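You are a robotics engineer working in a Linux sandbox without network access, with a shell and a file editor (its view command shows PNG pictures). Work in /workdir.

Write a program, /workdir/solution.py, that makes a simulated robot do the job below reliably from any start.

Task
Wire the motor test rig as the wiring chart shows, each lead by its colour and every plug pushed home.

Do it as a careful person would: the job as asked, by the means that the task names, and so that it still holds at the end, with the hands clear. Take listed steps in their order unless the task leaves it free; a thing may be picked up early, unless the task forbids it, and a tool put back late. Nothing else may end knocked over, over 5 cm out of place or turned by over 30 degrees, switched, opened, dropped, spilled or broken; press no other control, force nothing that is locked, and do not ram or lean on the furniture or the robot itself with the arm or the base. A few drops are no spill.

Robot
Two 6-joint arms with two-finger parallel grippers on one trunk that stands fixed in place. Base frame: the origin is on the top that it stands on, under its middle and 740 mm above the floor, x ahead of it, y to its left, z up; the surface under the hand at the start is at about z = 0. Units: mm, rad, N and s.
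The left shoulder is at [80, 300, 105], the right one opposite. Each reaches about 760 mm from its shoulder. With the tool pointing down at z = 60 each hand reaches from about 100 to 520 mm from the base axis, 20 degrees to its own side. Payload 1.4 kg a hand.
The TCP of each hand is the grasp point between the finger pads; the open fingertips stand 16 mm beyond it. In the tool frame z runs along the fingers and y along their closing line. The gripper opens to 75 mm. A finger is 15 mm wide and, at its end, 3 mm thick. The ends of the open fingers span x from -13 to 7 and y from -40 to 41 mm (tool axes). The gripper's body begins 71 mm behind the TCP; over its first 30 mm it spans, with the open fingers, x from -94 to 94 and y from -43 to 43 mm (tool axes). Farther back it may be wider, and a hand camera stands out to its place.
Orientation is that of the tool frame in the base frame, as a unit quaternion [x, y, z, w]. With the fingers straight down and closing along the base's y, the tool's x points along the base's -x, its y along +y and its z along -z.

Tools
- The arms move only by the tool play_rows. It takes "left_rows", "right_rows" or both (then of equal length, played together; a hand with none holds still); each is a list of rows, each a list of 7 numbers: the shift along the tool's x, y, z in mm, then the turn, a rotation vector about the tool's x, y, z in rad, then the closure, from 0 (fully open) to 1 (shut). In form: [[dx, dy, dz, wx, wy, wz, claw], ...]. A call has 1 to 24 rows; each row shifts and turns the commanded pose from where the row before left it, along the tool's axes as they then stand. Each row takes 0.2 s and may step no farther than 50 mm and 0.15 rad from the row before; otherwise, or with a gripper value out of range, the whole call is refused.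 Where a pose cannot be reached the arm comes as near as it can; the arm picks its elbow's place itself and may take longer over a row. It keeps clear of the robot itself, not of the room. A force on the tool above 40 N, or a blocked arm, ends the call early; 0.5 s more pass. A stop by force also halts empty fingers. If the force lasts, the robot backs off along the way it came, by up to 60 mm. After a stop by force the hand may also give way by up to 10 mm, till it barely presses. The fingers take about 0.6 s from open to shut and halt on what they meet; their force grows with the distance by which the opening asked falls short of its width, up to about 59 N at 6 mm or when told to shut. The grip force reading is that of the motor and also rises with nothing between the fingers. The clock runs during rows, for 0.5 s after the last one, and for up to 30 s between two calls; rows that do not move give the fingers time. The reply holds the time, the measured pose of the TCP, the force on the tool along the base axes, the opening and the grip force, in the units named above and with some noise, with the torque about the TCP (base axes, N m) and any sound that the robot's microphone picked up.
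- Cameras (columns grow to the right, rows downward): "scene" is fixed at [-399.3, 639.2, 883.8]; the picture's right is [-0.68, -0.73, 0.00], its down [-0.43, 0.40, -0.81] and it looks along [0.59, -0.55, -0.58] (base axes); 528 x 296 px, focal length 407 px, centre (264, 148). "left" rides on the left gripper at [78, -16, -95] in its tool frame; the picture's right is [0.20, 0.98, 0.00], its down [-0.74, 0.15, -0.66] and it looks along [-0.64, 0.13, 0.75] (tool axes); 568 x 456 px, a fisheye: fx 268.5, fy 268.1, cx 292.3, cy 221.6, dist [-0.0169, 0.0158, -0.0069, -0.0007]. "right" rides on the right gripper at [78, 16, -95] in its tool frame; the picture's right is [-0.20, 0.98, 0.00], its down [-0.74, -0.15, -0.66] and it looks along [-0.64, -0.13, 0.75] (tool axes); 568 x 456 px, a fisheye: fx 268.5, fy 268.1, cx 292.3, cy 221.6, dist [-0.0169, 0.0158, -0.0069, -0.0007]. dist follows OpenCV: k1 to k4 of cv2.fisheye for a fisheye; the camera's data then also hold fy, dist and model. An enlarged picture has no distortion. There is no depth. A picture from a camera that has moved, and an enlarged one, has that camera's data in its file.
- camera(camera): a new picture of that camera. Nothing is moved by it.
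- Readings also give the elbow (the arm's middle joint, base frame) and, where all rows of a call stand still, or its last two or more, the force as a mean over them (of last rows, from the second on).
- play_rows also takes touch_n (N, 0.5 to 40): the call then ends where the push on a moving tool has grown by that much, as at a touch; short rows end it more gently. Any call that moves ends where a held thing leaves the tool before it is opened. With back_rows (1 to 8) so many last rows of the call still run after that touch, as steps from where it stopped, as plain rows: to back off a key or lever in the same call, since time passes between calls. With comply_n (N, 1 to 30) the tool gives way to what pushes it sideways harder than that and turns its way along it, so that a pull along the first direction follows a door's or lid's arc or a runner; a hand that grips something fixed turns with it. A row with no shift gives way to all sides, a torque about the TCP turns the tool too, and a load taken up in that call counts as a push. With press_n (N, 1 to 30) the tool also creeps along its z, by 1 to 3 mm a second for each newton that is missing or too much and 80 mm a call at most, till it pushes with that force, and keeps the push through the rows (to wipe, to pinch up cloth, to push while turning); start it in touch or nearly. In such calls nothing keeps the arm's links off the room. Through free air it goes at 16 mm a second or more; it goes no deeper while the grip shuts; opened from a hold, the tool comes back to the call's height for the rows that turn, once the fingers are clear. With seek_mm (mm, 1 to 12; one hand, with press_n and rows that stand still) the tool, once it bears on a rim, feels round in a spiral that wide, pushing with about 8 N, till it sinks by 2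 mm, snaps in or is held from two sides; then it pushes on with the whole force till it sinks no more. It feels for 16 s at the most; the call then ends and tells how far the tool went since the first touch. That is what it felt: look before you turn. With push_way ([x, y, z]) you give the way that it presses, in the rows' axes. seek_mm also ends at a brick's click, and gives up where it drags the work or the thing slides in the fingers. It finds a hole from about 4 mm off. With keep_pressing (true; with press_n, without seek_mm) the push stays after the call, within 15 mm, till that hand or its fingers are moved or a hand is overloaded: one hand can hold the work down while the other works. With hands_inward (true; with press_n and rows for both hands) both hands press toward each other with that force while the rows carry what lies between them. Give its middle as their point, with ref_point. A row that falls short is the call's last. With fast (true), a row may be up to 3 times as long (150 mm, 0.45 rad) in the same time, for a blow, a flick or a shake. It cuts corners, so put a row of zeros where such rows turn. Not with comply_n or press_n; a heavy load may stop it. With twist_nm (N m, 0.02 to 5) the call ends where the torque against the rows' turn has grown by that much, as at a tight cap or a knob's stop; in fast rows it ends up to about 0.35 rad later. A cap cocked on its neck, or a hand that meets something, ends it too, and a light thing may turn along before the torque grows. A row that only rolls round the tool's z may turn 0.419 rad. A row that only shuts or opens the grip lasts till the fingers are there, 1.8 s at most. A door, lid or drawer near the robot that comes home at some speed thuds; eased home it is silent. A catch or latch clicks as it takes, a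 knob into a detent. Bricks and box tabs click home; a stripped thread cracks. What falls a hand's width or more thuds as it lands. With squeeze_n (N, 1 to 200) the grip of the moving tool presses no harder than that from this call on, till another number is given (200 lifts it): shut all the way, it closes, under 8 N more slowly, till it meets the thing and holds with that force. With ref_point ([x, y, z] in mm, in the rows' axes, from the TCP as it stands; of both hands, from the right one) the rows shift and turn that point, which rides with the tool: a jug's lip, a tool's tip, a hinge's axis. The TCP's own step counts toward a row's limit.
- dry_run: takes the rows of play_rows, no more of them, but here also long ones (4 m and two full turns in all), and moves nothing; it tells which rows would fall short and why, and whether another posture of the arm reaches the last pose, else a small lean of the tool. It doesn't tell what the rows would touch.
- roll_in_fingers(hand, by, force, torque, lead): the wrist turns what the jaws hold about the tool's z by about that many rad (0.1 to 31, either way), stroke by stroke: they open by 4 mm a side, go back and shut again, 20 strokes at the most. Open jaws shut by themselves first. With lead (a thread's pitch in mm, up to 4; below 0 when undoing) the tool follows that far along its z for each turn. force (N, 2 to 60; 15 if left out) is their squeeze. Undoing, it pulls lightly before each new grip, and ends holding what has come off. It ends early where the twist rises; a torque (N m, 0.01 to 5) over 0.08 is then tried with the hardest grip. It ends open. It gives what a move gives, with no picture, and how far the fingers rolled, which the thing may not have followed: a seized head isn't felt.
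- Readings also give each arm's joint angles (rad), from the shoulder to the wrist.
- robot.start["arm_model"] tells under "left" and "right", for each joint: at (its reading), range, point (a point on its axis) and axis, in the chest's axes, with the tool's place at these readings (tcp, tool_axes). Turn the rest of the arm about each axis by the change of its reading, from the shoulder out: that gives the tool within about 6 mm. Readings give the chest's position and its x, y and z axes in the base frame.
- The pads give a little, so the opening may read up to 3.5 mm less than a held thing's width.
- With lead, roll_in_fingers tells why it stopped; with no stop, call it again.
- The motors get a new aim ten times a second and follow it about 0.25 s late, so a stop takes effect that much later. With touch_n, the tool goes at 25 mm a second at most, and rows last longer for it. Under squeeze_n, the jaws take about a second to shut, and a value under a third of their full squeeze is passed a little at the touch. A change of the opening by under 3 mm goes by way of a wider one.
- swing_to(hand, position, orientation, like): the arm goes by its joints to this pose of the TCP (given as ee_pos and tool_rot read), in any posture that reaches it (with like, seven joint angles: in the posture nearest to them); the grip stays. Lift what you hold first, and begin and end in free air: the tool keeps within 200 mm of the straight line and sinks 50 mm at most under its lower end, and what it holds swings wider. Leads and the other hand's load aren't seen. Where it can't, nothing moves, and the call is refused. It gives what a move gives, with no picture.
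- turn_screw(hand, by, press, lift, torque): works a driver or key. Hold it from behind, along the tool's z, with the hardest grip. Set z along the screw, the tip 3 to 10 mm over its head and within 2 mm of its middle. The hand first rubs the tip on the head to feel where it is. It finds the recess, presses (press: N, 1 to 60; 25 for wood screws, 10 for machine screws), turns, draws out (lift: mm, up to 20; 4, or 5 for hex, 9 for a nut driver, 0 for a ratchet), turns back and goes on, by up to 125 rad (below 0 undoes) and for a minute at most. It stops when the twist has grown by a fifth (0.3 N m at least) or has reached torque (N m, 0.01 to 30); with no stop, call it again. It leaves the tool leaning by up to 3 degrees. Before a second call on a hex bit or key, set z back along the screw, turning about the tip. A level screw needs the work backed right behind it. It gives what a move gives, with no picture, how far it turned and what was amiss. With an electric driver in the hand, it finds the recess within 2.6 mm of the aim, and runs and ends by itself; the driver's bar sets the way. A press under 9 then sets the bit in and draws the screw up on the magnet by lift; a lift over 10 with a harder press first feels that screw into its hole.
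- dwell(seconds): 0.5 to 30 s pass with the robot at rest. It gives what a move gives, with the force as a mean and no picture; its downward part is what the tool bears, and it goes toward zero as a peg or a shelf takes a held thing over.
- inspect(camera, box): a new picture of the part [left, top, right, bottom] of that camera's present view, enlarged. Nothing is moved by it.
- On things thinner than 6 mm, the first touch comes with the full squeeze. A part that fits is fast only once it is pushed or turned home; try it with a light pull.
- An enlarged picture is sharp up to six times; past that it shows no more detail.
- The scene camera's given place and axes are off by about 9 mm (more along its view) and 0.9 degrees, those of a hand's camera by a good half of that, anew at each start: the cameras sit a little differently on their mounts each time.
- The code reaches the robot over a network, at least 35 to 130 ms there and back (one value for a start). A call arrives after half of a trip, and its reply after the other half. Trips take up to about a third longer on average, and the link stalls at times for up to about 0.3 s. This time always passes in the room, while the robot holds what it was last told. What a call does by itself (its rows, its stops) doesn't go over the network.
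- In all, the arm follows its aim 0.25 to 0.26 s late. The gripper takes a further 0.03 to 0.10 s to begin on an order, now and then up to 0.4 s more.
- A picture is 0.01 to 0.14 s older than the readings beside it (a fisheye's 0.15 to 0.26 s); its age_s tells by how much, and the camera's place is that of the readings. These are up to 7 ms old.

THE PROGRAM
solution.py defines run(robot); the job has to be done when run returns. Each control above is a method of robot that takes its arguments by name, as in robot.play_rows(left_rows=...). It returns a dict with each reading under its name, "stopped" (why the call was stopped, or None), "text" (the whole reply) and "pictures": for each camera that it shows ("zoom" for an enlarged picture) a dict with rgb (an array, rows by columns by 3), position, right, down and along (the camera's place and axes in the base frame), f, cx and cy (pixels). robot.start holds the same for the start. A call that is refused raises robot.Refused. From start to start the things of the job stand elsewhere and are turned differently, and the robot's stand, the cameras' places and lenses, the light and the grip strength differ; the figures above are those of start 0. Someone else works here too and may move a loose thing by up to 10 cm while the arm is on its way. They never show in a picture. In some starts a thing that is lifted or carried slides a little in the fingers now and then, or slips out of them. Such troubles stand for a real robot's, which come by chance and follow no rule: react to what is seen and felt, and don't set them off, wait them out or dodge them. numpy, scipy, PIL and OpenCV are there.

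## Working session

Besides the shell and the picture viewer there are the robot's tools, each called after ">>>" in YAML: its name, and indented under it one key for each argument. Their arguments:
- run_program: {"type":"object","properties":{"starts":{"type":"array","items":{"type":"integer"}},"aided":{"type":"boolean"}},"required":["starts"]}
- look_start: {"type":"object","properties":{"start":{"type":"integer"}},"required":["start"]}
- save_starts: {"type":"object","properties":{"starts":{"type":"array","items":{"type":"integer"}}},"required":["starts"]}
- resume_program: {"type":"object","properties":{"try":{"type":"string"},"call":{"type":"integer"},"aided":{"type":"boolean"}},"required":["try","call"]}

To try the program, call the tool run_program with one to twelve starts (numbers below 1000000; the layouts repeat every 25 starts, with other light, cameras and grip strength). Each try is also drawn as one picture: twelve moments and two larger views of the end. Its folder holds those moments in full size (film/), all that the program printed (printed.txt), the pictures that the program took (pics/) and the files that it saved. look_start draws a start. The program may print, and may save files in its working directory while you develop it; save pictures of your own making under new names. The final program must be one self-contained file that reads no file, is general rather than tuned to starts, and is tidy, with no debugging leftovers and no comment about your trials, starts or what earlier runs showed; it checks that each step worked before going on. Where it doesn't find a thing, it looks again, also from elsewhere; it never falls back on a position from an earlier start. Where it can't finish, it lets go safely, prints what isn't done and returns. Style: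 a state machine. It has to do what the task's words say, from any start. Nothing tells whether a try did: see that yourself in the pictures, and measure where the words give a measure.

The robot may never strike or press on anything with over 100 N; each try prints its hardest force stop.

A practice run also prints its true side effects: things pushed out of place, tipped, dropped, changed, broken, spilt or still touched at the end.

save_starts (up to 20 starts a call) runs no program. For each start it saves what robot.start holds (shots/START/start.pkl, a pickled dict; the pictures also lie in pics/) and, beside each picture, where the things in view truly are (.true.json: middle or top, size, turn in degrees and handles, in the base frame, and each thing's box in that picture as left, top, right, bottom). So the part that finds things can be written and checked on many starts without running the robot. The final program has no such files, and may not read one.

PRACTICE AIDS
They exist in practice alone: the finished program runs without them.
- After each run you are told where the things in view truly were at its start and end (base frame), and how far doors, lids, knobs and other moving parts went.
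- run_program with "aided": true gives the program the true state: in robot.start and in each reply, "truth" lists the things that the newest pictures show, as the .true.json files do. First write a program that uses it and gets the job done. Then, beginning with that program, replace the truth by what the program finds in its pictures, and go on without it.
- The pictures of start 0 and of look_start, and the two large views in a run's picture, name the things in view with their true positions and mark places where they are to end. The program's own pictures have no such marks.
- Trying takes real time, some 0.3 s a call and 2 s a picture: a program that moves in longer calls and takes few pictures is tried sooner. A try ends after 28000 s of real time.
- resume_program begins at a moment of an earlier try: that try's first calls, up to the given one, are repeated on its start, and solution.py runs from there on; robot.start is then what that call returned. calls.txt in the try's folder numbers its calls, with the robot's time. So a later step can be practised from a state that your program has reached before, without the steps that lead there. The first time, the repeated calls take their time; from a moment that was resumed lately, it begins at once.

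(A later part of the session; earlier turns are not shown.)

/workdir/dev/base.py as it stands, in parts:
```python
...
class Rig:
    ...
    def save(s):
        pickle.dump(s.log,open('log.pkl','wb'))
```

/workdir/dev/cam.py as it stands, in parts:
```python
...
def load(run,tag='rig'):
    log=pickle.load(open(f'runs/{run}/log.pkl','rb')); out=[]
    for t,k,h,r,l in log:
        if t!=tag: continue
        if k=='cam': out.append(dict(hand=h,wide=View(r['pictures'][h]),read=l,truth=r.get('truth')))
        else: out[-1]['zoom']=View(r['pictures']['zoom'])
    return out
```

```bash
cd /workdir && cat src/e_arm.py dev/e4.py dev/rec.py tmp/lib.py dev/mont.py
```

```text
# ---------------------------------------------------------------- one arm

FULL_OPENING = 75.0
FINGER = [np.array(part, float) for part in (  # convex parts of the finger on +y, when shut, in the tool frame
    [(7, 0, 16), (7, 3.4, 16), (-1, 0, 14.5), (-1, 3, 14.5), (-9, 0, 7), (-22, 0, -9), (-22, 6, -9), (7, 0, -9), (7, 8, -9)],
    [(-22, 0, -9), (-22, 6, -9), (7, 0, -9), (7, 8, -9), (8, 25.5, -54), (8, 25.5, -75), (8, 0, -75), (-65, 0, -75), (-50, 25, -75)])]
FINGERTIP = np.array([6, 1.7, 16])
STIFFNESS = np.array([300, 330, 330, 11, 11, 11]) * 1000.0  # of the joints, N mm per rad
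PALM = np.array([(x, y, z) for x in (0, -90) for y in (-62, 62) for z in (-70, -135)], float)


class Arm:
    """Moves one hand in the rig frame and takes its pictures."""

    def __init__(self, robot, hand):
        self.robot, self.hand, self.reply = robot, hand, robot.start
        chain = Chain(robot.start["arm_model"][hand], np.array(robot.start["chest position"], float))
        self.model = HandModel(chain, self.read.inv() * View(robot.start["pictures"][hand]).as_read)
        self.aim = self.read
        self.closure = 0.0
        self.wood = None

    def reading(self, name):
        return self.reply[f"{self.hand}_{name}"]

    @property
    def read(self):
        return Pose(self.reading("ee_pos"), Rotation.from_quat(self.reading("tool_rot")).as_matrix())

    @property
    def q(self):
        return np.array(self.reading("joint angles"), float)[self.model.chain.joints]

    @property
    def width(self):
        return self.reading("gripper_width")

    @property
    def tool(self):
        return self.model.tool(self.read, self.q)

    def play(self, rows, **options):
        rows = [[float(v) for v in (*row, self.closure)] for row in rows]
        for first in range(0, len(rows), 24):
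            self.reply = self.robot.play_rows(**{f"{self.hand}_rows": rows[first:first + 24]}, **options)
            if self.reply["stopped"]:
                break
        return self.reply["stopped"]

    def rows_through(self, readings, step, at=None):
        rows, at = [], at or self.read
        self.aim = readings[-1]
        for goal in readings:
            way = goal.minus(at)
            count = max(1, int(np.ceil(max(np.linalg.norm(way[:3]) / step, np.linalg.norm(way[3:]) / 0.13))))
            for _ in range(count):
                rows.append(np.r_[way[:3] @ at.R, way[3:] @ at.R] / count)
                at = at.nudged(way / count)
        return rows

    def move(self, *goals, step=30, rest=1, **options):
        """Goes through these tool poses in straight lines."""
        readings = [self.model.reading_for(goal, self.q)[0] for goal in goals]
        return self.play(self.rows_through(readings, step) + [np.zeros(6)] * rest, **options)

    def strain(self, goal, force, point):
        """The aim at which the soft joints, with the tool at goal, exert this force at this point."""
        reading, q, _ = self.model.reading_for(goal, self.q)
        into_base = reading.R @ goal.R.T
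        pose, J = self.model.chain.forward(q)
        torques = J.T @ np.r_[into_base @ force, into_base @ np.cross(point - goal.p, force)]
        return self.model.chain.forward(q + torques / STIFFNESS)[0] * pose.inv() * reading

    def bear(self, *aims, step=2.0, rest=1):
        """Moves the aim on from where it lies, for a hand that is in touch with something."""
        return self.play(self.rows_through(aims, step, self.aim) + [np.zeros(6)] * rest)

    def find_fingertips(self, views):
        """Learns the camera's seat from the open fingertips, which stay dark in pictures from different places."""
        view = views[0]
        grey = np.max([v.image.mean(2) / np.median(v.image.mean(2)[v.clear > 0]) for v in views], 0)
        down, found = hand_pose([0, 0, 0], 0, 30).R.T @ -Z, []
        tips = [(FINGERTIP + self.width / 2 * Y) * (1, side, 1) for side in (-1, 1)]
        for tip in tips:
            guess, lower, root = view.pixel(self.model.seat().inv()([tip, tip + down, tip - 30 * down]))
            along, per_mm = unit(lower - guess), np.linalg.norm(lower - guess)
            a, b = np.mgrid[-30:16:0.1, -22:22:0.1] * per_mm
            pixels = guess + a[..., None] * along + b[..., None] * (-along[1], along[0])
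            patch = sample(grey.astype(np.float32), pixels)
            dark, light = np.percentile(patch[:200], 10), np.percentile(patch[200:], 60)
            count, labels = cv2.connectedComponents((patch < 0.55 * dark + 0.45 * light).astype(np.uint8))
            finger = labels == np.bincount(labels[:40].ravel(), minlength=count)[1:].argmax() + 1
            last = np.flatnonzero(finger.any(1)).max()
            columns = np.flatnonzero(finger[max(0, last - 12)])
            if light < 1.5 * dark or last > len(finger) - 5 or not 15 < np.ptp(columns) < 70:
                return False
            found.append(pixels[last, int(round(columns.mean()))])
        self.model.learn(lambda d: (view.pixel(self.model.seat(d).inv()(tips)) - found).ravel(), np.eye(4) / 0.5 ** 2)
        return True

    def open_to(self, opening):
        self.closure = float(np.clip(1 - opening / FULL_OPENING, 0, 1))

    def hide_fingers(self, view, margin):
        """Marks where the hand itself is in the picture."""
        into_camera, hidden = self.model.seat().inv(), np.zeros(view.clear.shape, np.uint8)
        parts = [(part + self.width / 2 * Y) * (1, side, 1) for part in FINGER for side in (-1, 1)] + [PALM]
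        for part in parts:
            points = into_camera(np.linspace(part[:, None], part[None], 7).reshape(-1, 3))
            pixels = np.clip(view.pixel(points[points[:, 2] > 5]), -5000, 5000)
            cv2.fillConvexPoly(hidden, cv2.convexHull(pixels.round().astype(np.int32)), 1)
        view.clear *= cv2.distanceTransform(1 - hidden, cv2.DIST_L2, 3) > margin * view.focal[0] / 120

    def place(self, view):
        view.tool = self.model.tool(view.as_read * self.model.nominal_seat.inv(), self.q)
        view.camera = view.tool * self.model.seat()

    def look(self, afresh=False):
        """A wide picture, which also tells the hand where it is."""
        view = self.wide = View(self.robot.camera(camera=self.hand)["pictures"][self.hand])
        self.hide_fingers(view, 2.0)
        view.fitting = self.model.follow(view, self.q, afresh)
        self.place(view)
        wood = table_tint(view)
        view.wood = self.wood = self.wood if wood is None else wood
        return view

    def look_closely(self, point, size, margin=0.5):
        """An enlarged picture of so many mm around a point of the rig frame."""
        point = (self.tool * self.model.seat()).inv()(point)
        half = size / 2 * self.wide.focal[0] / np.linalg.norm(point)
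        rows, columns = self.wide.clear.shape
        u, v = np.clip(self.wide.pixel(point), half + 1, (columns - half - 1, rows - half - 1))
        box = [int(round(value)) for value in (u - half, v - half, u + half, v + half)]
        view = View(self.robot.inspect(camera=self.hand, box=box)["pictures"]["zoom"])
        self.hide_fingers(view, margin)
        self.place(view)
        view.wood = self.wood
        return view

PITCH=30.
def grip_for(plug,shape,pitch=PITCH,back=6.):
    hold=hand_pose([0,0,0],0,pitch); pad=hold.R@np.array([6,0,16.])+4.7*Z+0.2*X
    return plug*hold.shifted((back-shape.body)*X-pad)
def show(a,tag,goal=None):
    e=goal.minus(a.tool) if goal else np.zeros(6)
    print(len(a.robot.calls),tag,'t',a.reply['t'],'tool',a.tool.p,'err',e[:3],np.degrees(e[3:]),'F',a.reading('contact_force'),'w',a.width,a.reading('gripper_force'),a.reply['stopped'])
def settle(a,goal,tag,n=4):
    for i in range(n):
        if np.linalg.norm(goal.minus(a.tool)[:3])<0.4: break
        a.move(goal); show(a,tag,goal)
def run(robot):
    A={h:Arm(robot,h) for h in HANDS}; a=A['right']; l=A['left']
    for i,(p,yaw,pitch) in enumerate([((290,-120,170),0,30),((300,-300,170),15,20),((350,-150,100),20,25)]):
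        a.play(a.rows_through([hand_pose(p,yaw,pitch)],35)+[np.zeros(6)]); v=a.look(afresh=i==0); print('fit',v.fitting,a.model.state[12:15])
        if i==0: first=v
    l.play(l.rows_through([hand_pose((300,150,170),0,30)],35)+[np.zeros(6)]); v=l.look(afresh=True); print('fit',v.fitting)
    l.play(l.rows_through([hand_pose((300,300,170),-15,20)],35)+[np.zeros(6)]); v=l.look(); print('fit',v.fitting)
    for colour,jack,pick in (('blue','controller B',0),('blue','motor 3',0),('orange','controller IN',1)):
        shape=shape_of(colour); yy={'controller B':-350,'motor 3':-420,'controller IN':-280}[jack]
        a.open_to(30); a.move(hand_pose((-110,yy,130),0,15)); v=a.look()
        c=[(p,s) for p,s in spot_plugs(v,colour) if s>.7]; print(colour,[(p.p,round(np.degrees(p.heading)),s) for p,s in c])
        plug=min(c,key=lambda c:abs(c[0].p[1]-yy))[0]
        plug,share,n=fit_plug([(v,v.camera)],colour,plug,[4,4,.1,.01,.01,.2])
        goal=grip_for(plug,shape).shifted(30*Z); a.move(goal); show(a,'hover',goal); v=a.look(); z=a.look_closely(plug(-15*X),80)
        plug,share,n=fit_plug([(z,z.camera)],colour,plug,[4,4,.1,.01,.01,.2]); print('plug',plug.p,np.degrees(plug.heading),share,n)
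        goal=grip_for(plug,shape).shifted(5*Z); a.move(goal,step=15); show(a,'low',goal); settle(a,goal,'low',2)
        v=a.look(); z=a.look_closely(plug(-15*X),60)
        p2,share,n=fit_plug([(z,z.camera)],colour,plug,[4,4,.1,.01,.01,.2]); print('plug',p2.p,np.degrees(p2.heading),share,n)
        goal=grip_for(p2,shape)
        if jack=='controller B':
            a.move(goal.shifted(-8*Z),step=2,rest=0,touch_n=4); show(a,'touch',goal); print(a.reply['text'])
            a.play([np.zeros(6)]*3); show(a,'still',goal); v=a.look(); z=a.look_closely(plug(-15*X),60)
        else:
            a.move(goal,step=15); show(a,'down',goal); settle(a,goal,'down',2)
        a.open_to(0); a.play([np.zeros(6)]*3); show(a,'shut',goal)
        v=a.look(); z=a.look_closely(plug(-15*X),60)
        p3,share,n=fit_plug([(z,z.camera)],colour,p2,[4,4,.1,.01,.01,.2]); print('plug',p3.p,np.degrees(p3.heading),share,n)
        held=z.tool.inv()*p3
        home=Pose(jack_point(jack))*held.inv()
        pre=home.shifted(-(shape.pin+6)*X)
        a.move(a.tool.shifted(45*Z)); show(a,'lift'); z=a.look_closely((a.tool*held)(-15*X),60)
        a.move(pre.shifted(-25*X+5*Z),pre); show(a,'pre',pre); v=a.look(); show(a,'seen',pre); print(v.fitting); settle(a,pre,'pre'); v=a.look(); show(a,'seen',pre)
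        z=a.look_closely((a.tool*held)(-15*X),60)
        h2,share,n=fit_plug([(z,a.model.seat())],colour,held,[3,1,3,.05,.1,.03]); print('in hand',(held.inv()*h2).minus(Pose()),share,n)
        if jack=='controller B':
            l.move(hand_pose(jack_point(jack)+(-75,215,50),-80,45)); l.look(); l.look_closely(jack_point(jack)+(-30,0,20),150)
        way=a.tool.R.T@X
        a.move(pre.shifted(8*X),step=2,rest=0,touch_n=5); show(a,'in',home); print(a.reply['text'])
        a.play([np.zeros(6)]*3,press_n=20,seek_mm=4,push_way=way.tolist()); show(a,'seek',home); print(a.reply['text'])
        v=a.look(); show(a,'seen',home); z=a.look_closely((a.tool*held)(-15*X),60)
        if jack=='controller B':
            l.look_closely(jack_point(jack)+(-30,0,20),150)
        a.play([np.zeros(6)]*8,press_n=25,push_way=way.tolist()); show(a,'press',home); print(a.reply['text'][-300:])
        a.play([np.zeros(6)]*3); show(a,'still',home)
        a.open_to(24); a.play([np.zeros(6)]*3); show(a,'open',home)
        v=a.look(); z=a.look_closely((a.tool*held)(-15*X),60)
        a.move(a.tool.shifted(40*Z-10*X)); v=a.look(); z=a.look_closely(jack_point(jack)-15*X,80)
        if jack=='controller B':
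            l.look_closely(jack_point(jack)+(-20,0,0),100)
            l.play(l.rows_through([hand_pose((300,300,170),-15,20)],35))
    a.move(hand_pose((-140,-400,170),0,20)); a.look()


# ---- development only: record every call
import pickle as _pickle, time as _time
np.set_printoptions(suppress=True, linewidth=220, precision=2)
class _Recorder:
    def __init__(s, robot):
        s._r = robot; s.start = robot.start; s.Refused = robot.Refused; s.calls = []; s.f = open('calls.pkl', 'wb')
        _pickle.dump(robot.start, s.f)
    def __getattr__(s, name):
        def call(**kw):
            try: r = getattr(s._r, name)(**kw)
            except s.Refused as e:
                _pickle.dump((name, kw, str(e)), s.f); s.calls.append(name); raise
            s.calls.append(name)
            slim = dict(r, pictures={k: {a: b for a, b in p.items() if a != 'rgb'} for k, p in r.get('pictures', {}).items()})
            _pickle.dump((name, kw, slim), s.f); s.f.flush()
            return r
        return call
_run = run
def run(robot):
    _run(robot if type(robot).__name__ == 'Replay' else _Recorder(robot))
import pickle,time,sys,os,json
from PIL import Image
src=''.join(open(f'/workdir/src/{n}.py').read() for n in ('a_geom','b_rig','c_plug','d_model') if os.path.exists(f'/workdir/src/{n}.py')); exec(src)
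np.set_printoptions(suppress=True,linewidth=200,precision=2)
def survey(run):
    log=[l for l in pickle.load(open(f'runs/{run}/log.pkl','rb')) if l[0]=='rig']
    st=pickle.load(open(f"shots/{run.split('start')[1]}/start.pkl",'rb')); M={}; out=[]
    for h in HANDS:
        read=Pose(st[h+'_ee_pos'],Rotation.from_quat(st[h+'_tool_rot']).as_matrix())
        m=M[h]=HandModel(Chain(st['arm_model'][h],st['chest position']),read.inv()*View(st['pictures'][h]).as_read); m.ok=False
        L=[(log[i],log[i+1]) for i in range(0,len(log),2) if log[i][2]==h][::-1]; L[0],L[1]=L[1],L[0]
        for rep in range(2):
          for (t,k,_,r,l),z in L:
            v=View(r['pictures'][h]); q=np.array(l[h+'_joint angles'])[m.chain.joints]; read=v.as_read*m.nominal_seat.inv()
            n=m.follow(v,q,afresh=not m.ok); m.ok=True
            v.tool=m.tool(read,q); v.camera=v.tool*m.seat(); v.n=n; v.hand=h; v.rgb=r['pictures'][h]['rgb']; v.read=read; v.q=q
            v.zoom=View(z[3]['pictures']['zoom']); v.zoom.camera=v.camera; v.zoom.tool=v.tool; v.zoom.rgb=z[3]['pictures']['zoom']['rgb']
            if rep: out.append(v)
    return M,out
def ray(v,u):
    m=(np.asarray(u,float)-v.centre)/v.focal
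    if v.dist is None: return unit(np.r_[m,1])
    d=np.linalg.norm(m); th=d
    for _ in range(6): th=d/np.polyval([*v.dist[::-1],1],th**2)
    return np.r_[m*np.sin(th)/d,np.cos(th)]
def draw_plug(im,v,cam,plug,colour,col=(255,0,255),S=1):
    sh=shape_of(colour); ic=cam.inv()*plug; pts=outline(sh,ic.inv().p)[0]
    for u in v.pixel(ic(np.r_[pts,[[sh.pin,0,0]]])): cv2.circle(im,tuple(int(round(x)) for x in (u+.5)*S-.5),1,col,-1)
def calls(run):
    f=open(f'/workdir/runs/{run}/calls.pkl','rb'); start=pickle.load(f); out=[]
    pics=sorted(p for p in os.listdir(f'/workdir/runs/{run}/pics') if p.endswith('.png') and not p.startswith('000'))
    pics.sort(key=lambda p:int(p.split('_')[0]))
    while True:
        try: c=pickle.load(f)
        except EOFError: break
        if not isinstance(c[2],str):
            for k,p in c[2]['pictures'].items(): p['file']=f'/workdir/runs/{run}/pics/'+pics.pop(0)
        out.append(c)
    return start,out
def pic(p): return dict(p,rgb=np.array(Image.open(p['file']).convert('RGB')))
def load_views(f='tmp/Vall.pkl'):
    Vs=[]
    for d in pickle.load(open(f,'rb')):
        v=View.__new__(View); v.__dict__=d; z=View.__new__(View); z.__dict__=d['zoom']; v.zoom=z; Vs.append(v)
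    return Vs
import sys
from PIL import Image, ImageDraw
def mont(files,out,cols=3,rot=True,scale=1.0):
    ims=[Image.open(f).convert('RGB') for f in files]
    ims=[i.rotate(180) if rot and 'scene' not in f else i for i,f in zip(ims,files)]
    if scale!=1: ims=[i.resize((int(i.width*scale),int(i.height*scale)),Image.LANCZOS) for i in ims]
    w=max(i.width for i in ims);h=max(i.height for i in ims)
    W=Image.new('RGB',(w*min(cols,len(ims)),h*((len(ims)+cols-1)//cols)))
    for k,(i,f) in enumerate(zip(ims,files)):
        ImageDraw.Draw(i).text((3,3),f.split('/')[-1],fill=(255,255,0))
        W.paste(i,((k%cols)*w,(k//cols)*h))
    W.save(out)
if __name__=='__main__':
    import argparse
    p=argparse.ArgumentParser();p.add_argument('out');p.add_argument('files',nargs='+');p.add_argument('-c',type=int,default=3);p.add_argument('-s',type=float,default=1);p.add_argument('-n',action='store_true')
    a=p.parse_args();mont(a.files,a.out,a.c,not a.n,a.s)
```

```bash
cd /workdir && rm -f tmp/V_*.pkl && ls runs/009_start0 runs/009_start0/pics | head -70 && cat shots/0/pics/*scene*.true.json | head -c 5000; python3 -c "
from PIL import Image
im=Image.open('shots/0/pics/000_scene.png'); print(im.size)"
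```

```text
runs/009_start0:
calls.pkl
calls.txt
film
film.png
pics
printed.txt
solution.py

runs/009_start0/pics:
000_left.json
000_left.png
000_right.json
000_right.png
000_scene.json
000_scene.png
002_right.json
002_right.png
005_right.json
005_right.png
007_right.json
007_right.png
009_left.json
009_left.png
012_left.json
012_left.png
014_right.json
014_right.png
016_right.json
016_right.png
017_zoom.json
017_zoom.png
022_right.json
022_right.png
023_zoom.json
023_zoom.png
026_right.json
026_right.png
027_zoom.json
027_zoom.png
030_right.json
030_right.png
031_zoom.json
031_zoom.png
033_zoom.json
033_zoom.png
036_right.json
036_right.png
041_right.json
041_right.png
042_zoom.json
042_zoom.png
045_left.json
045_left.png
046_zoom.json
046_zoom.png
050_right.json
050_right.png
051_zoom.json
051_zoom.png
052_zoom.json
052_zoom.png
057_right.json
057_right.png
058_zoom.json
058_zoom.png
060_right.json
060_right.png
061_zoom.json
061_zoom.png
{"time_s": 0.0, "things": [{"name": "red lead", "centre": [291.0, 144.0, 4.0], "corners": [[374.0, 88.0, 6.0], [393.0, 144.0, 6.0], [223.0, 186.0, 5.0], [212.0, 144.0, 7.0]], "top_z": 7.0, "box": [227, 202, 249, 246]}, {"name": "red plug", "centre": [415.0, 137.0, 6.0], "size": [11.0, 11.0, 50.0], "yaw": -107.0, "tilt": 90, "foot_top_z": [0.0, 11.0]}, {"name": "red plug", "centre": [396.0, 80.0, 6.0], "size": [11.0, 11.0, 50.0], "yaw": -109.0, "tilt": 90, "foot_top_z": [0.0, 11.0]}, {"name": "black lead", "centre": [224.0, 207.0, 3.0], "corners": [[159.0, 163.0, 2.0], [320.0, 208.0, 7.0], [313.0, 267.0, 6.0], [144.0, 204.0, 2.0]], "top_z": 8.0, "box": [192, 242, 256, 267]}, {"name": "black plug", "centre": [335.0, 275.0, 6.0], "size": [11.0, 11.0, 50.0], "yaw": -69.0, "tilt": 90, "foot_top_z": [0.0, 11.0], "box": [177, 236, 192, 243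]}, {"name": "black plug", "centre": [341.0, 216.0, 6.0], "size": [11.0, 11.0, 50.0], "yaw": -70.0, "tilt": 88, "foot_top_z": [-1.0, 13.0]}, {"name": "orange lead", "centre": [252.0, -19.0, 4.0], "corners": [[213.0, -53.0, 5.0], [324.0, -29.0, 6.0], [309.0, 28.0, 6.0], [202.0, -11.0, 2.0]], "top_z": 7.0, "box": [256, 193, 297, 217]}, {"name": "orange plug", "centre": [327.0, 34.0, 6.0], "size": [12.0, 12.0, 42.0], "yaw": -74.0, "tilt": 90, "foot_top_z": [0.0, 12.0], "box": [244, 198, 256, 205]}, {"name": "orange plug", "centre": [343.0, -24.0, 6.0], "size": [12.0, 12.0, 42.0], "yaw": -76.0, "tilt": 90, "foot_top_z": [0.0, 12.0], "box": [255, 187, 267, 194]}, {"name": "yellow lead", "centre": [247.0, -370.0, 4.0], "corners": [[334.0, -405.0, 6.0], [333.0, -354.0, 6.0], [182.0, -342.0, 5.0], [179.0, -385.0, 2.0]], "top_z": 7.0, "box": [329, 147, 368, 173]}, {"name": "yellow plug", "centre": [355.0, -356.0, 6.0], "size": [11.0, 11.0, 50.0], "yaw": -96.0, "tilt": 89, "foot_top_z": [0.0, 12.0]}, {"name": "yellow plug", "centre": [357.0, -408.0, 6.0], "size": [11.0, 11.0, 50.0], "yaw": -98.0, "tilt": 90, "foot_top_z": [0.0, 11.0]}, {"name": "blue lead", "centre": [244.0, -95.0, 5.0], "corners": [[326.0, -154.0, 6.0], [337.0, -97.0, 6.0], [188.0, -49.0, 10.0], [170.0, -88.0, 7.0]], "top_z": 11.0, "box": [278, 176, 315, 212]}, {"name": "blue plug", "centre": [359.0, -104.0, 6.0], "size": [11.0, 11.0, 50.0], "yaw": -107.0, "tilt": 90, "foot_top_z": [0.0, 11.0], "box": [271, 174, 279, 183]}, {"name": "blue plug", "centre": [348.0, -161.0, 6.0], "size": [11.0, 11.0, 50.0], "yaw": -109.0, "tilt": 90, "foot_top_z": [0.0, 11.0], "box": [285, 168, 293, 177]}, {"name": "green lead", "centre": [260.0, -315.0, 3.0], "corners": [[222.0, -366.0, 2.0], [345.0, -295.0, 6.0], [316.0, -248.0, 6.0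], [197.0, -332.0, 2.0]], "top_z": 6.0, "box": [313, 157, 358, 174]}]}(528, 296)
```

View /workdir/start0/pics/000_scene.png

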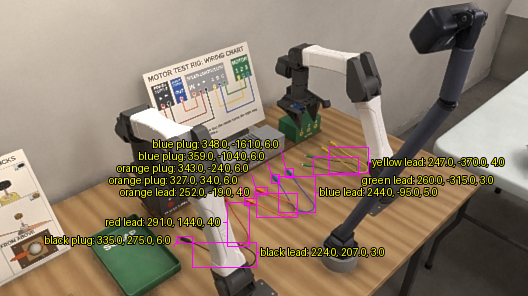

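```bash
cd /workdir && ls runs/004_start0/pics | head -50; cat dev/e1.py; ls runs/002_start1 runs/002_start1/pics
```

```text
000_left.json
000_left.png
000_right.json
000_right.png
000_scene.json
000_scene.png
007_right.json
007_right.png
008_zoom.json
008_zoom.png
010_right.json
010_right.png
011_zoom.json
011_zoom.png
013_right.json
013_right.png
014_zoom.json
014_zoom.png
017_right.json
017_right.png
018_zoom.json
018_zoom.png
020_right.json
020_right.png
021_zoom.json
021_zoom.png
023_right.json
023_right.png
024_zoom.json
024_zoom.png
027_right.json
027_right.png
028_zoom.json
028_zoom.png
030_right.json
030_right.png
031_zoom.json
031_zoom.png
033_right.json
033_right.png
036_right.json
036_right.png
037_zoom.json
037_zoom.png
039_left.json
039_left.png
041_left.json
041_left.png
043_zoom.json
043_zoom.png
def run(robot):
    g=Rig(robot)
    r=g.go('right',hold=2); print(r['text']); print(r.keys())
    for i in range(3): g.go('right',hold=1)
    g.go('right',[330,-330,130],ori(0,0),hold=2)
    r=g.snap('right'); print(r['text'],r.keys())
    r=g.zoom('right',[200,100,400,260]); print(r['text'],r.keys(),{k:(v.shape if k=='rgb' else v) for k,v in r['pictures']['zoom'].items()})
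    for y in (-380,-250,-120,0,120):
        g.go('right',[370,y,70],ori(0,15),hold=2)
        g.snap('right')
        g.zoom('right',[170,100,410,280])
    g.go('right',[330,0,200],ori(0,25),hold=2)
    g.snap('right')
    g.zoom('right',[170,100,410,280])
    g.go('right',[300,-150,150],ori(0,-25),hold=2)
    g.snap('right')
    g.zoom('right',[170,100,410,280])
    g.go('right',[330,-250,100],ori(0,0),claw=1-11/75,hold=5)
    g.snap('right')
    g.go('right',claw=1,hold=5)
    g.snap('right')
    g.zoom('right',[200,130,400,290])
    g.go('left',[330,200,100],ori(0,0),claw=1-11/75,hold=5)
    g.snap('left')
    g.go('left',claw=1,hold=5)
    g.snap('left')
    g.zoom('left',[200,130,400,290])
    r=g.snap('scene')
    g.zoom('scene',[130,30,280,140])
    g.save()
runs/002_start1:
pics

runs/002_start1/pics:
000_left.json
000_left.png
000_right.json
000_right.png
000_scene.json
000_scene.png
```

```bash
cd /workdir && python3 - <<'E'
from PIL import Image
import glob
ims=[Image.open(f'shots/{i}/pics/000_scene.png').convert('RGB').crop((0,140,130,296)).resize((390,468),Image.LANCZOS) for i in (0,3,7,12)]
W=Image.new('RGB',(390*4,468))
for i,m in enumerate(ims): W.paste(m,(390*i,0))
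W.save('tmp/a.png')
E
ls runs/006_start3/pics | wc -l; ls runs/005_start12/pics | tail -8; cat dev/e2.py; python3 dev/mont.py tmp/b.png shots/{0,3,7,12}/pics/000_left.png runs/009_start0/pics/{009,012}_left.png -c 3 -s 0.8
```

```text
96
000_left.json
000_left.png
000_right.json
000_right.png
000_scene.json
000_scene.png
def run(robot):
    g=Rig(robot)
    g.go('left',[300,380,130],ori(0,25),hold=2)
    for k,(x,y,z,yaw,p,ro) in enumerate([(350,-420,70,0,25,0),(390,-340,45,0,25,0),(350,-280,100,-20,20,0),(390,-220,45,0,25,0),(350,-150,100,20,25,0),(390,-120,45,0,25,0),(390,-20,45,0,25,0),(350,0,120,-20,30,0),(390,80,45,0,25,0),(360,100,90,25,25,0),(300,-100,180,0,35,0),(300,-300,180,15,25,0)]):
        g.go('right',[x,y,z],ori(yaw,p,ro),hold=2)
        g.snap('right','rig')
        g.zoom('right',[130,60,450,380],'rig')
    g.go('right',[330,-120,80],ori(0,25),hold=2)
    g.go('left',[330,150,150],ori(0,25),hold=2)
    g.go('left',[340,100,60],ori(-80,25),hold=2)
    g.snap('left','side')
    g.zoom('left',[130,60,450,380],'side')
    g.go('right',claw=1-11/75,hold=3)
    g.zoom('left',[130,60,450,380],'side')
    g.go('right',[300,-400,130],ori(0,25),claw=0,hold=2)
    for k,(x,y,z,yaw,p,ro) in enumerate([(350,-50,100,-20,25,0),(390,-20,45,0,25,0),(390,80,45,0,25,0),(350,130,100,20,25,0),(390,180,45,0,25,0),(390,240,45,0,25,0),(350,300,100,-20,20,0),(300,100,180,0,35,0),(300,300,180,-15,25,0)]):
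        g.go('left',[x,y,z],ori(yaw,p,ro),hold=2)
        g.snap('left','rig')
        g.zoom('left',[130,60,450,380],'rig')
    g.save()
```

View /workdir/tmp/a.png

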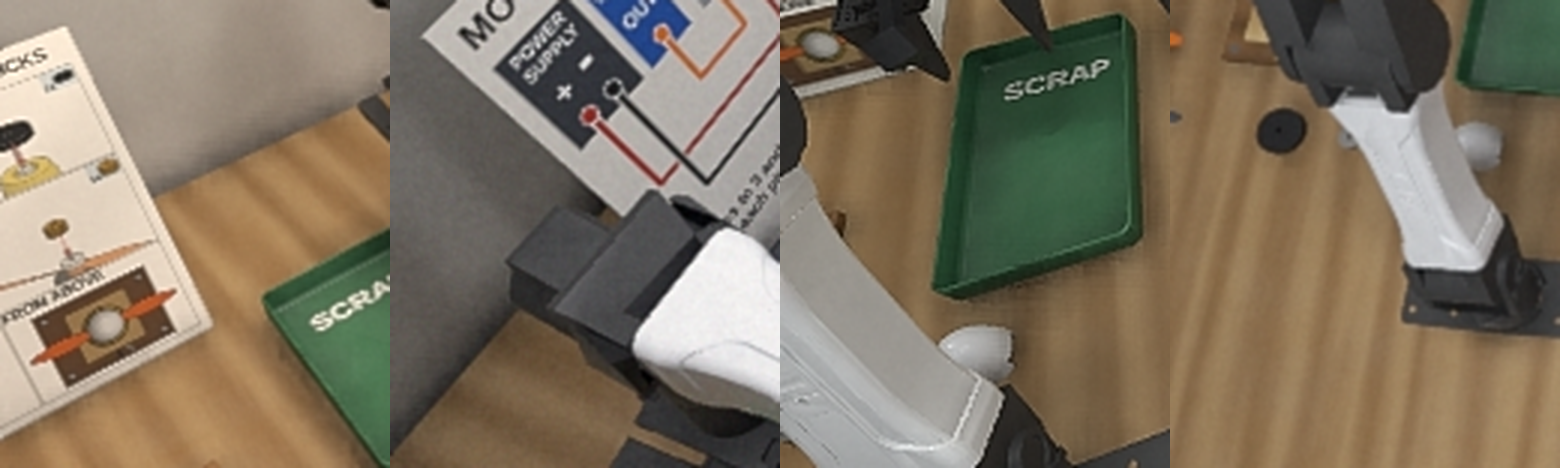

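View /workdir/tmp/b.png

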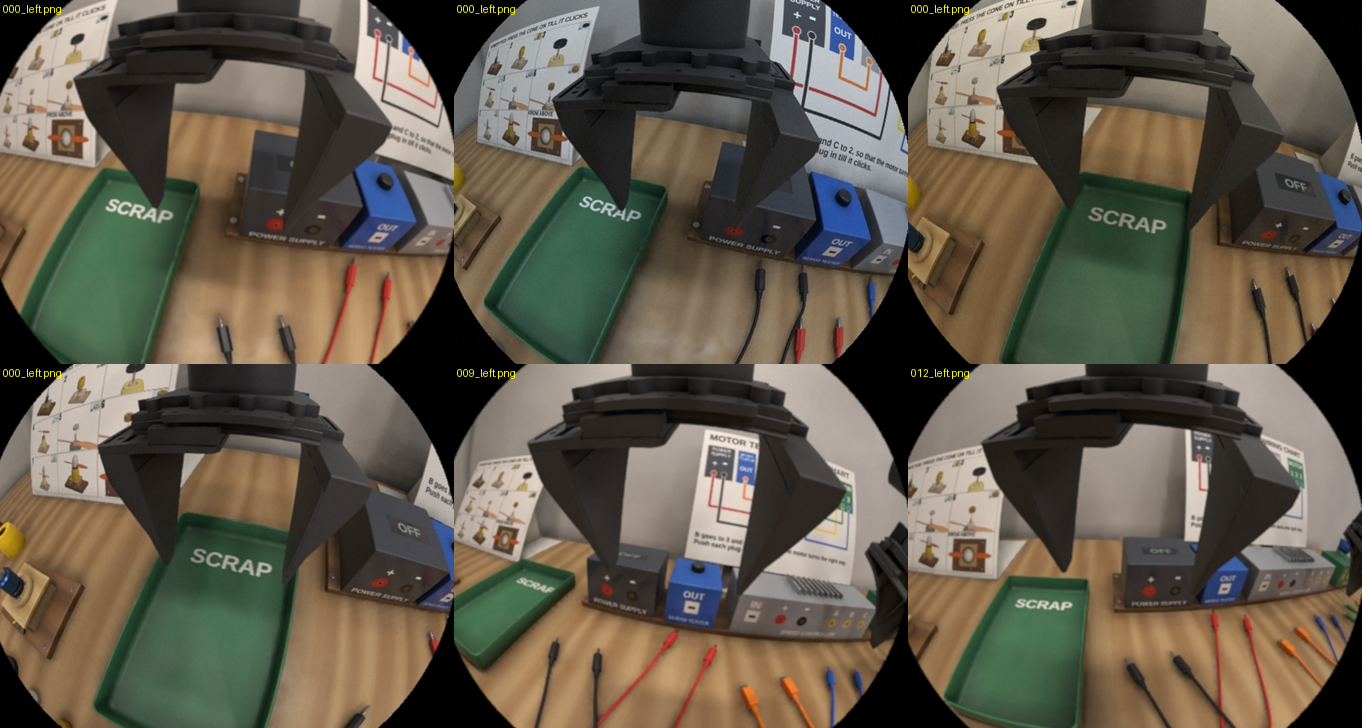

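```bash
cd /workdir && python3 dev/mont.py tmp/a.png runs/009_start0/pics/{041_right,042_zoom,046_zoom,058_zoom,061_zoom,063_zoom}.png -c 3 -s 0.75 2>&1 || ls runs/009_start0/pics | grep png | tr '\n' ' '; python3 -c "
import json
for f in ('042_zoom','041_right'): print(json.load(open(f'runs/009_start0/pics/{f}.json')))"; sed -n 1,60p runs/009_start0/printed.txt | cut -c1-220
```

```text
Traceback (most recent call last):
  File "/workdir/dev/mont.py", line 16, in <module>
    a=p.parse_args();mont(a.files,a.out,a.c,not a.n,a.s)
                     ~~~~^^^^^^^^^^^^^^^^^^^^^^^^^^^^^^^
  File "/workdir/dev/mont.py", line 4, in mont
    ims=[Image.open(f).convert('RGB') for f in files]
         ~~~~~~~~~~^^^
FileNotFoundError: [Errno 2] No such file or directory: 'runs/009_start0/pics/063_zoom.png'
000_left.png 000_right.png 000_scene.png 002_right.png 005_right.png 007_right.png 009_left.png 012_left.png 014_right.png 016_right.png 017_zoom.png 022_right.png 023_zoom.png 026_right.png 027_zoom.png 030_right.png 031_zoom.png 033_zoom.png 036_right.png 041_right.png 042_zoom.png 045_left.png 046_zoom.png 050_right.png 051_zoom.png 052_zoom.png 057_right.png 058_zoom.png 060_right.png 061_zoom.png 062_zoom.png 066_right.png 068_right.png 069_zoom.png 074_right.png 075_zoom.png 081_right.png 082_zoom.png 084_zoom.png 086_right.png 092_right.png 093_zoom.png 097_right.png 098_zoom.png 103_right.png 104_zoom.png 106_right.png 107_zoom.png 109_right.png {'position': [290.0, -141.2, 102.3], 'right': [0.243, 0.9601, 0.1382], 'down': [0.2628, -0.2022, 0.9435], 'along': [0.9338, -0.1929, -0.3015], 'f': 1215.2, 'cx': 328.0, 'cy': 491.4, 'age_s': 0.208}
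{'position': [290.0, -141.2, 102.3], 'right': [0.243, 0.9601, 0.1382], 'down': [0.2628, -0.2022, 0.9435], 'along': [0.9338, -0.1929, -0.3015], 'f': 268.5, 'cx': 292.3, 'cy': 221.6, 'fy': 268.1, 'dist': [-0.0169, 0.0158, -0.0069, -0.0007], 'model': 'fisheye', 'age_s': 0.222}
fit 337 [-1.02 -0.08 -1.79]
fit 234 [-0.77 -0.09 -2.27]
fit 254 [-0.91  2.22 -4.31]
fit 254
fit 114
blue [(array([ -75.44, -351.35,    5.5 ]), -15, np.float32(0.9929724)), (array([ -87.44, -407.35,    5.5 ]), -15, np.float32(0.979433))]
13 hover t 16.8 tool [ -99.72 -344.81   48.43] err [ 0.4   0.09 -0.76] [0.14 0.02 0.27] F [0.9, -1.0, 1.3] w 30.3 0.1 None
plug [ -78.8  -350.52    5.47] -17.50707521547991 0.9315068493150684 68
16 low t 18.6 tool [-101.05 -344.95   20.75] err [0.37 1.38 1.98] [-0.18  0.08  0.16] F [-0.5, 0.1, 3.1] w 30.3 0.1 None
17 low t 19.6 tool [-100.15 -343.06   22.75] err [-0.53 -0.51 -0.03] [ 0.17 -0.23  0.01] F [-0.5, -2.1, -0.9] w 30.3 0.0 None
18 low t 20.7 tool [-100.44 -343.34   22.66] err [-0.24 -0.22  0.06] [ 0.17 -0.23  0.01] F [1.1, 1.6, -0.3] w 30.3 0.1 None
plug [ -80.22 -349.63    5.45] -17.381273673335592 0.676923076923077 44
21 touch t 22.1 tool [-100.72 -344.27   21.51] err [-1.35  1.53 -3.75] [0.33 0.26 0.14] F [0.6, -1.1, -0.5] w 30.3 0.1 stopped in row 2 (right hand): the force on the tool changed by as much as was asked; the commanded p
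t: 22.1
left_ee_pos: [300.6, 300.6, 172.8]
left_tool_rot: [0.123, 0.977, -0.018, 0.175]
left_contact_force: [0.1, 0.3, -0.5]
left_ft_torque: [0.02, 0.01, 0.01]
left_gripper_width: 75.0
left_gripper_force: 0.1
left_joint angles: [-0.014, -0.257, 0.0, 1.855, 1.199, 1.489, -0.25]
left_elbow: [12.8, 299.1, 360.0]
right_ee_pos: [344.6, -95.1, 25.0]
right_tool_rot: [0.166, 0.95, -0.026, 0.263]
right_contact_force: [0.6, -1.1, -0.5]
right_ft_torque: [-0.01, 0.0, 0.04]
right_gripper_width: 30.3
right_gripper_force: 0.1
right_joint angles: [0.731, 0.183, 0.0, 2.051, 0.6, 2.014, 1.007]
right_elbow: [111.0, -254.2, 365.0]
right joints allow a turn about the tool's z of: [1.047, -3.142]
chest position: [0.0, -0.0, 105.0]
chest axes: [[1.0, 0.0, 0.0], [0.0, 1.0, 0.0], [0.0, 0.0, 1.0]]
stopped in row 2 (right hand): the force on the tool changed by as much as was asked; the commanded pose now lies on the row's line, as far along as the tool got
22 still t 23.4 tool [-100.62 -344.27   21.51] err [-1.45  1.53 -3.75] [0.33 0.26 0.14] F [-0.6, 0.0, -1.6] w 30.3 0.0 None
25 shut t 25.2 tool [-100.63 -343.3    21.82] err [-1.45  0.56 -4.06] [ 0.26  0.33 -0.02] F [-1.6, -0.2, 0.1] w 9.7 59.2 None
plug [ -77.91 -348.71    5.43] -15.069319211894884 0.9354838709677419 29
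28 lift t 27.0 tool [-101.42 -343.25   65.86] err [0. 0. 0.] [0. 0. 0.] F [-1.5, -2.6, -1.2] w 9.7 59.0 None
30 pre t 28.8 tool [ -43.11 -412.6    60.14] err [ 0.61 -0.1  -0.92] [-0.17  0.1   0.44] F [-1.7, -0.1, 1.0] w 9.7 59.6 None
31 seen t 28.8 tool [ -43.9  -411.82   61.67] err [ 1.41 -0.88 -2.44] [-0.34  0.11  0.31] F [-1.7, -0.1, 1.0] w 9.7 59.6 None
235
32 pre t 30.1 tool [ -42.21 -412.78   59.93] err [-0.28  0.08 -0.71] [-0.27 -0.01 -0.02] F [-1.5, 0.2, 1.0] w 9.7 59.3 None
33 pre t 31.1 tool [ -41.99 -412.58   58.29] err [-0.51 -0.11  0.93] [ 0.18 -0.16 -0.38] F [0.4, 0.1, 0.9] w 9.7 59.1 None
34 pre t 32.2 tool [ -42.66 -412.97   58.61] err [0.17 0.28 0.61] [-0.05 -0.01  0.03] F [2.9, 1.2, 0.6] w 9.7 59.1 None
35 pre t 33.2 tool [ -42.08 -412.07   59.86] err [-0.42 -0.63 -0.64] [-0.15  0.1   0.  ] F [-0.2, -1.2, -1.4] w 9.7 59.2 None
36 seen t 33.2 tool [ -41.88 -413.07   59.4 ] err [-0.61  0.37 -0.17] [-0.16  0.09  0.16] F [-0.2, -1.2, -1.4] w 9.7 59.2 None
in hand [ 0.83 -0.12 -0.07 -0.    0.01 -0.01] 0.9032258064516129 28
41 in t 38.1 tool [ -40.19 -412.41   59.25] err [16.7  -0.29 -0.03] [-0.04  0.09  0.19] F [2.2, 0.2, 0.3] w 9.7 58.9 stopped in row 3 (right hand): the force on the tool changed by as much as was asked; the commanded pos
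t: 38.1
left_ee_pos: [367.5, 58.5, 93.2]
left_tool_rot: [0.577, 0.728, -0.234, 0.288]
left_contact_force: [0.2, 0.1, 0.3]
left_ft_torque: [0.0, -0.01, -0.02]
left_gripper_width: 75.0
left_gripper_force: 0.1
left_joint angles: [0.506, 0.105, 0.0, 1.95, 0.525, 1.03, -0.674]
left_elbow: [102.0, 276.8, 368.1]
right_ee_pos: [406.9, -164.2, 63.5]
right_tool_rot: [0.04, 0.96, 0.005, 0.277]
right_contact_force: [2.2, 0.2, 0.3]
```

```bash
cd /workdir && python3 dev/mont.py tmp/a.png runs/009_start0/pics/{041_right,042_zoom,046_zoom,058_zoom,061_zoom,062_zoom}.png -c 3 -s 0.75; grep -n "snap\|seek\|press\|still\|open\|seen" runs/009_start0/printed.txt | cut -c1-260 | head -24
```

```text
35:22 still t 23.4 tool [-100.62 -344.27   21.51] err [-1.45  1.53 -3.75] [0.33 0.26 0.14] F [-0.6, 0.0, -1.6] w 30.3 0.0 None
40:31 seen t 28.8 tool [ -43.9  -411.82   61.67] err [ 1.41 -0.88 -2.44] [-0.34  0.11  0.31] F [-1.7, -0.1, 1.0] w 9.7 59.6 None
46:36 seen t 33.2 tool [ -41.88 -413.07   59.4 ] err [-0.61  0.37 -0.17] [-0.16  0.09  0.16] F [-0.2, -1.2, -1.4] w 9.7 59.2 None
70:42 seek t 43.3 tool [ -23.93 -413.66   61.58] err [ 0.44  0.96 -2.36] [-0.35 -8.98 -1.31] F [3.0, 2.0, 3.5] w 9.7 59.0 stopped in row 3 (right hand): it sank and bears again, or is held from two sides; the commanded pose is now the measured one
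94:heard: snap
96:43 seen t 43.3 tool [ -23.82 -412.26   62.43] err [ 0.33 -0.43 -3.21] [-0.44 -8.88 -1.51] F [3.0, 2.0, 3.5] w 9.7 59.0 stopped in row 3 (right hand): it sank and bears again, or is held from two sides; the commanded pose is now the measured one
97:46 press t 46.1 tool [ -23.39 -413.55   62.75] err [-0.1   0.85 -3.53] [ -0.69 -16.37  -1.37] F [-19.1, 1.5, 21.7] w 9.7 58.6 None
104:47 still t 47.4 tool [ -23.39 -413.55   62.75] err [-0.1   0.85 -3.53] [ -0.67 -16.37  -1.48] F [-18.4, 2.2, 22.4] w 9.7 58.8 None
105:48 open t 48.8 tool [ -23.21 -407.85   63.42] err [-0.28 -4.84 -4.19] [ -1.85 -16.46  -2.39] F [-14.7, 6.3, 24.8] w 23.1 0.1 None
120:75 seen t 70.5 tool [ -44.7  -649.43   54.86] err [ 2.96 -1.91  0.1 ] [-0.44 -0.54 -0.47] F [-1.6, 1.0, 0.0] w 9.9 58.7 None
126:80 seen t 75.0 tool [ -41.68 -649.93   54.93] err [-0.05 -1.42  0.03] [ 0.01  0.18 -0.03] F [6.0, -2.8, 0.3] w 9.9 59.2 None
150:83 seek t 95.3 tool [ -30.99 -648.68   55.91] err [ 8.25 -2.66 -0.95] [  0.14 -16.23   2.44] F [-9.7, -2.2, 3.6] w 9.9 58.6 None
174:84 seen t 95.3 tool [ -36.03 -651.24   54.55] err [13.3  -0.1   0.41] [  0.24 -16.47   2.53] F [-9.7, -2.2, 3.6] w 9.9 58.6 None
175:86 press t 98.0 tool [ -33.31 -650.5    56.2 ] err [10.57 -0.85 -1.24] [ -0.45 -21.03   2.34] F [-29.9, -3.8, 5.4] w 9.9 58.6 None
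182:87 still t 99.2 tool [ -33.31 -650.5    56.2 ] err [10.57 -0.85 -1.24] [ -0.45 -21.03   2.34] F [-29.2, -2.8, 5.7] w 9.9 58.8 None
183:88 open t 100.7 tool [ -33.72 -655.86   57.  ] err [10.98  4.52 -2.04] [  0.28 -21.05   3.13] F [-30.0, -9.0, 5.5] w 22.8 0.1 None
```

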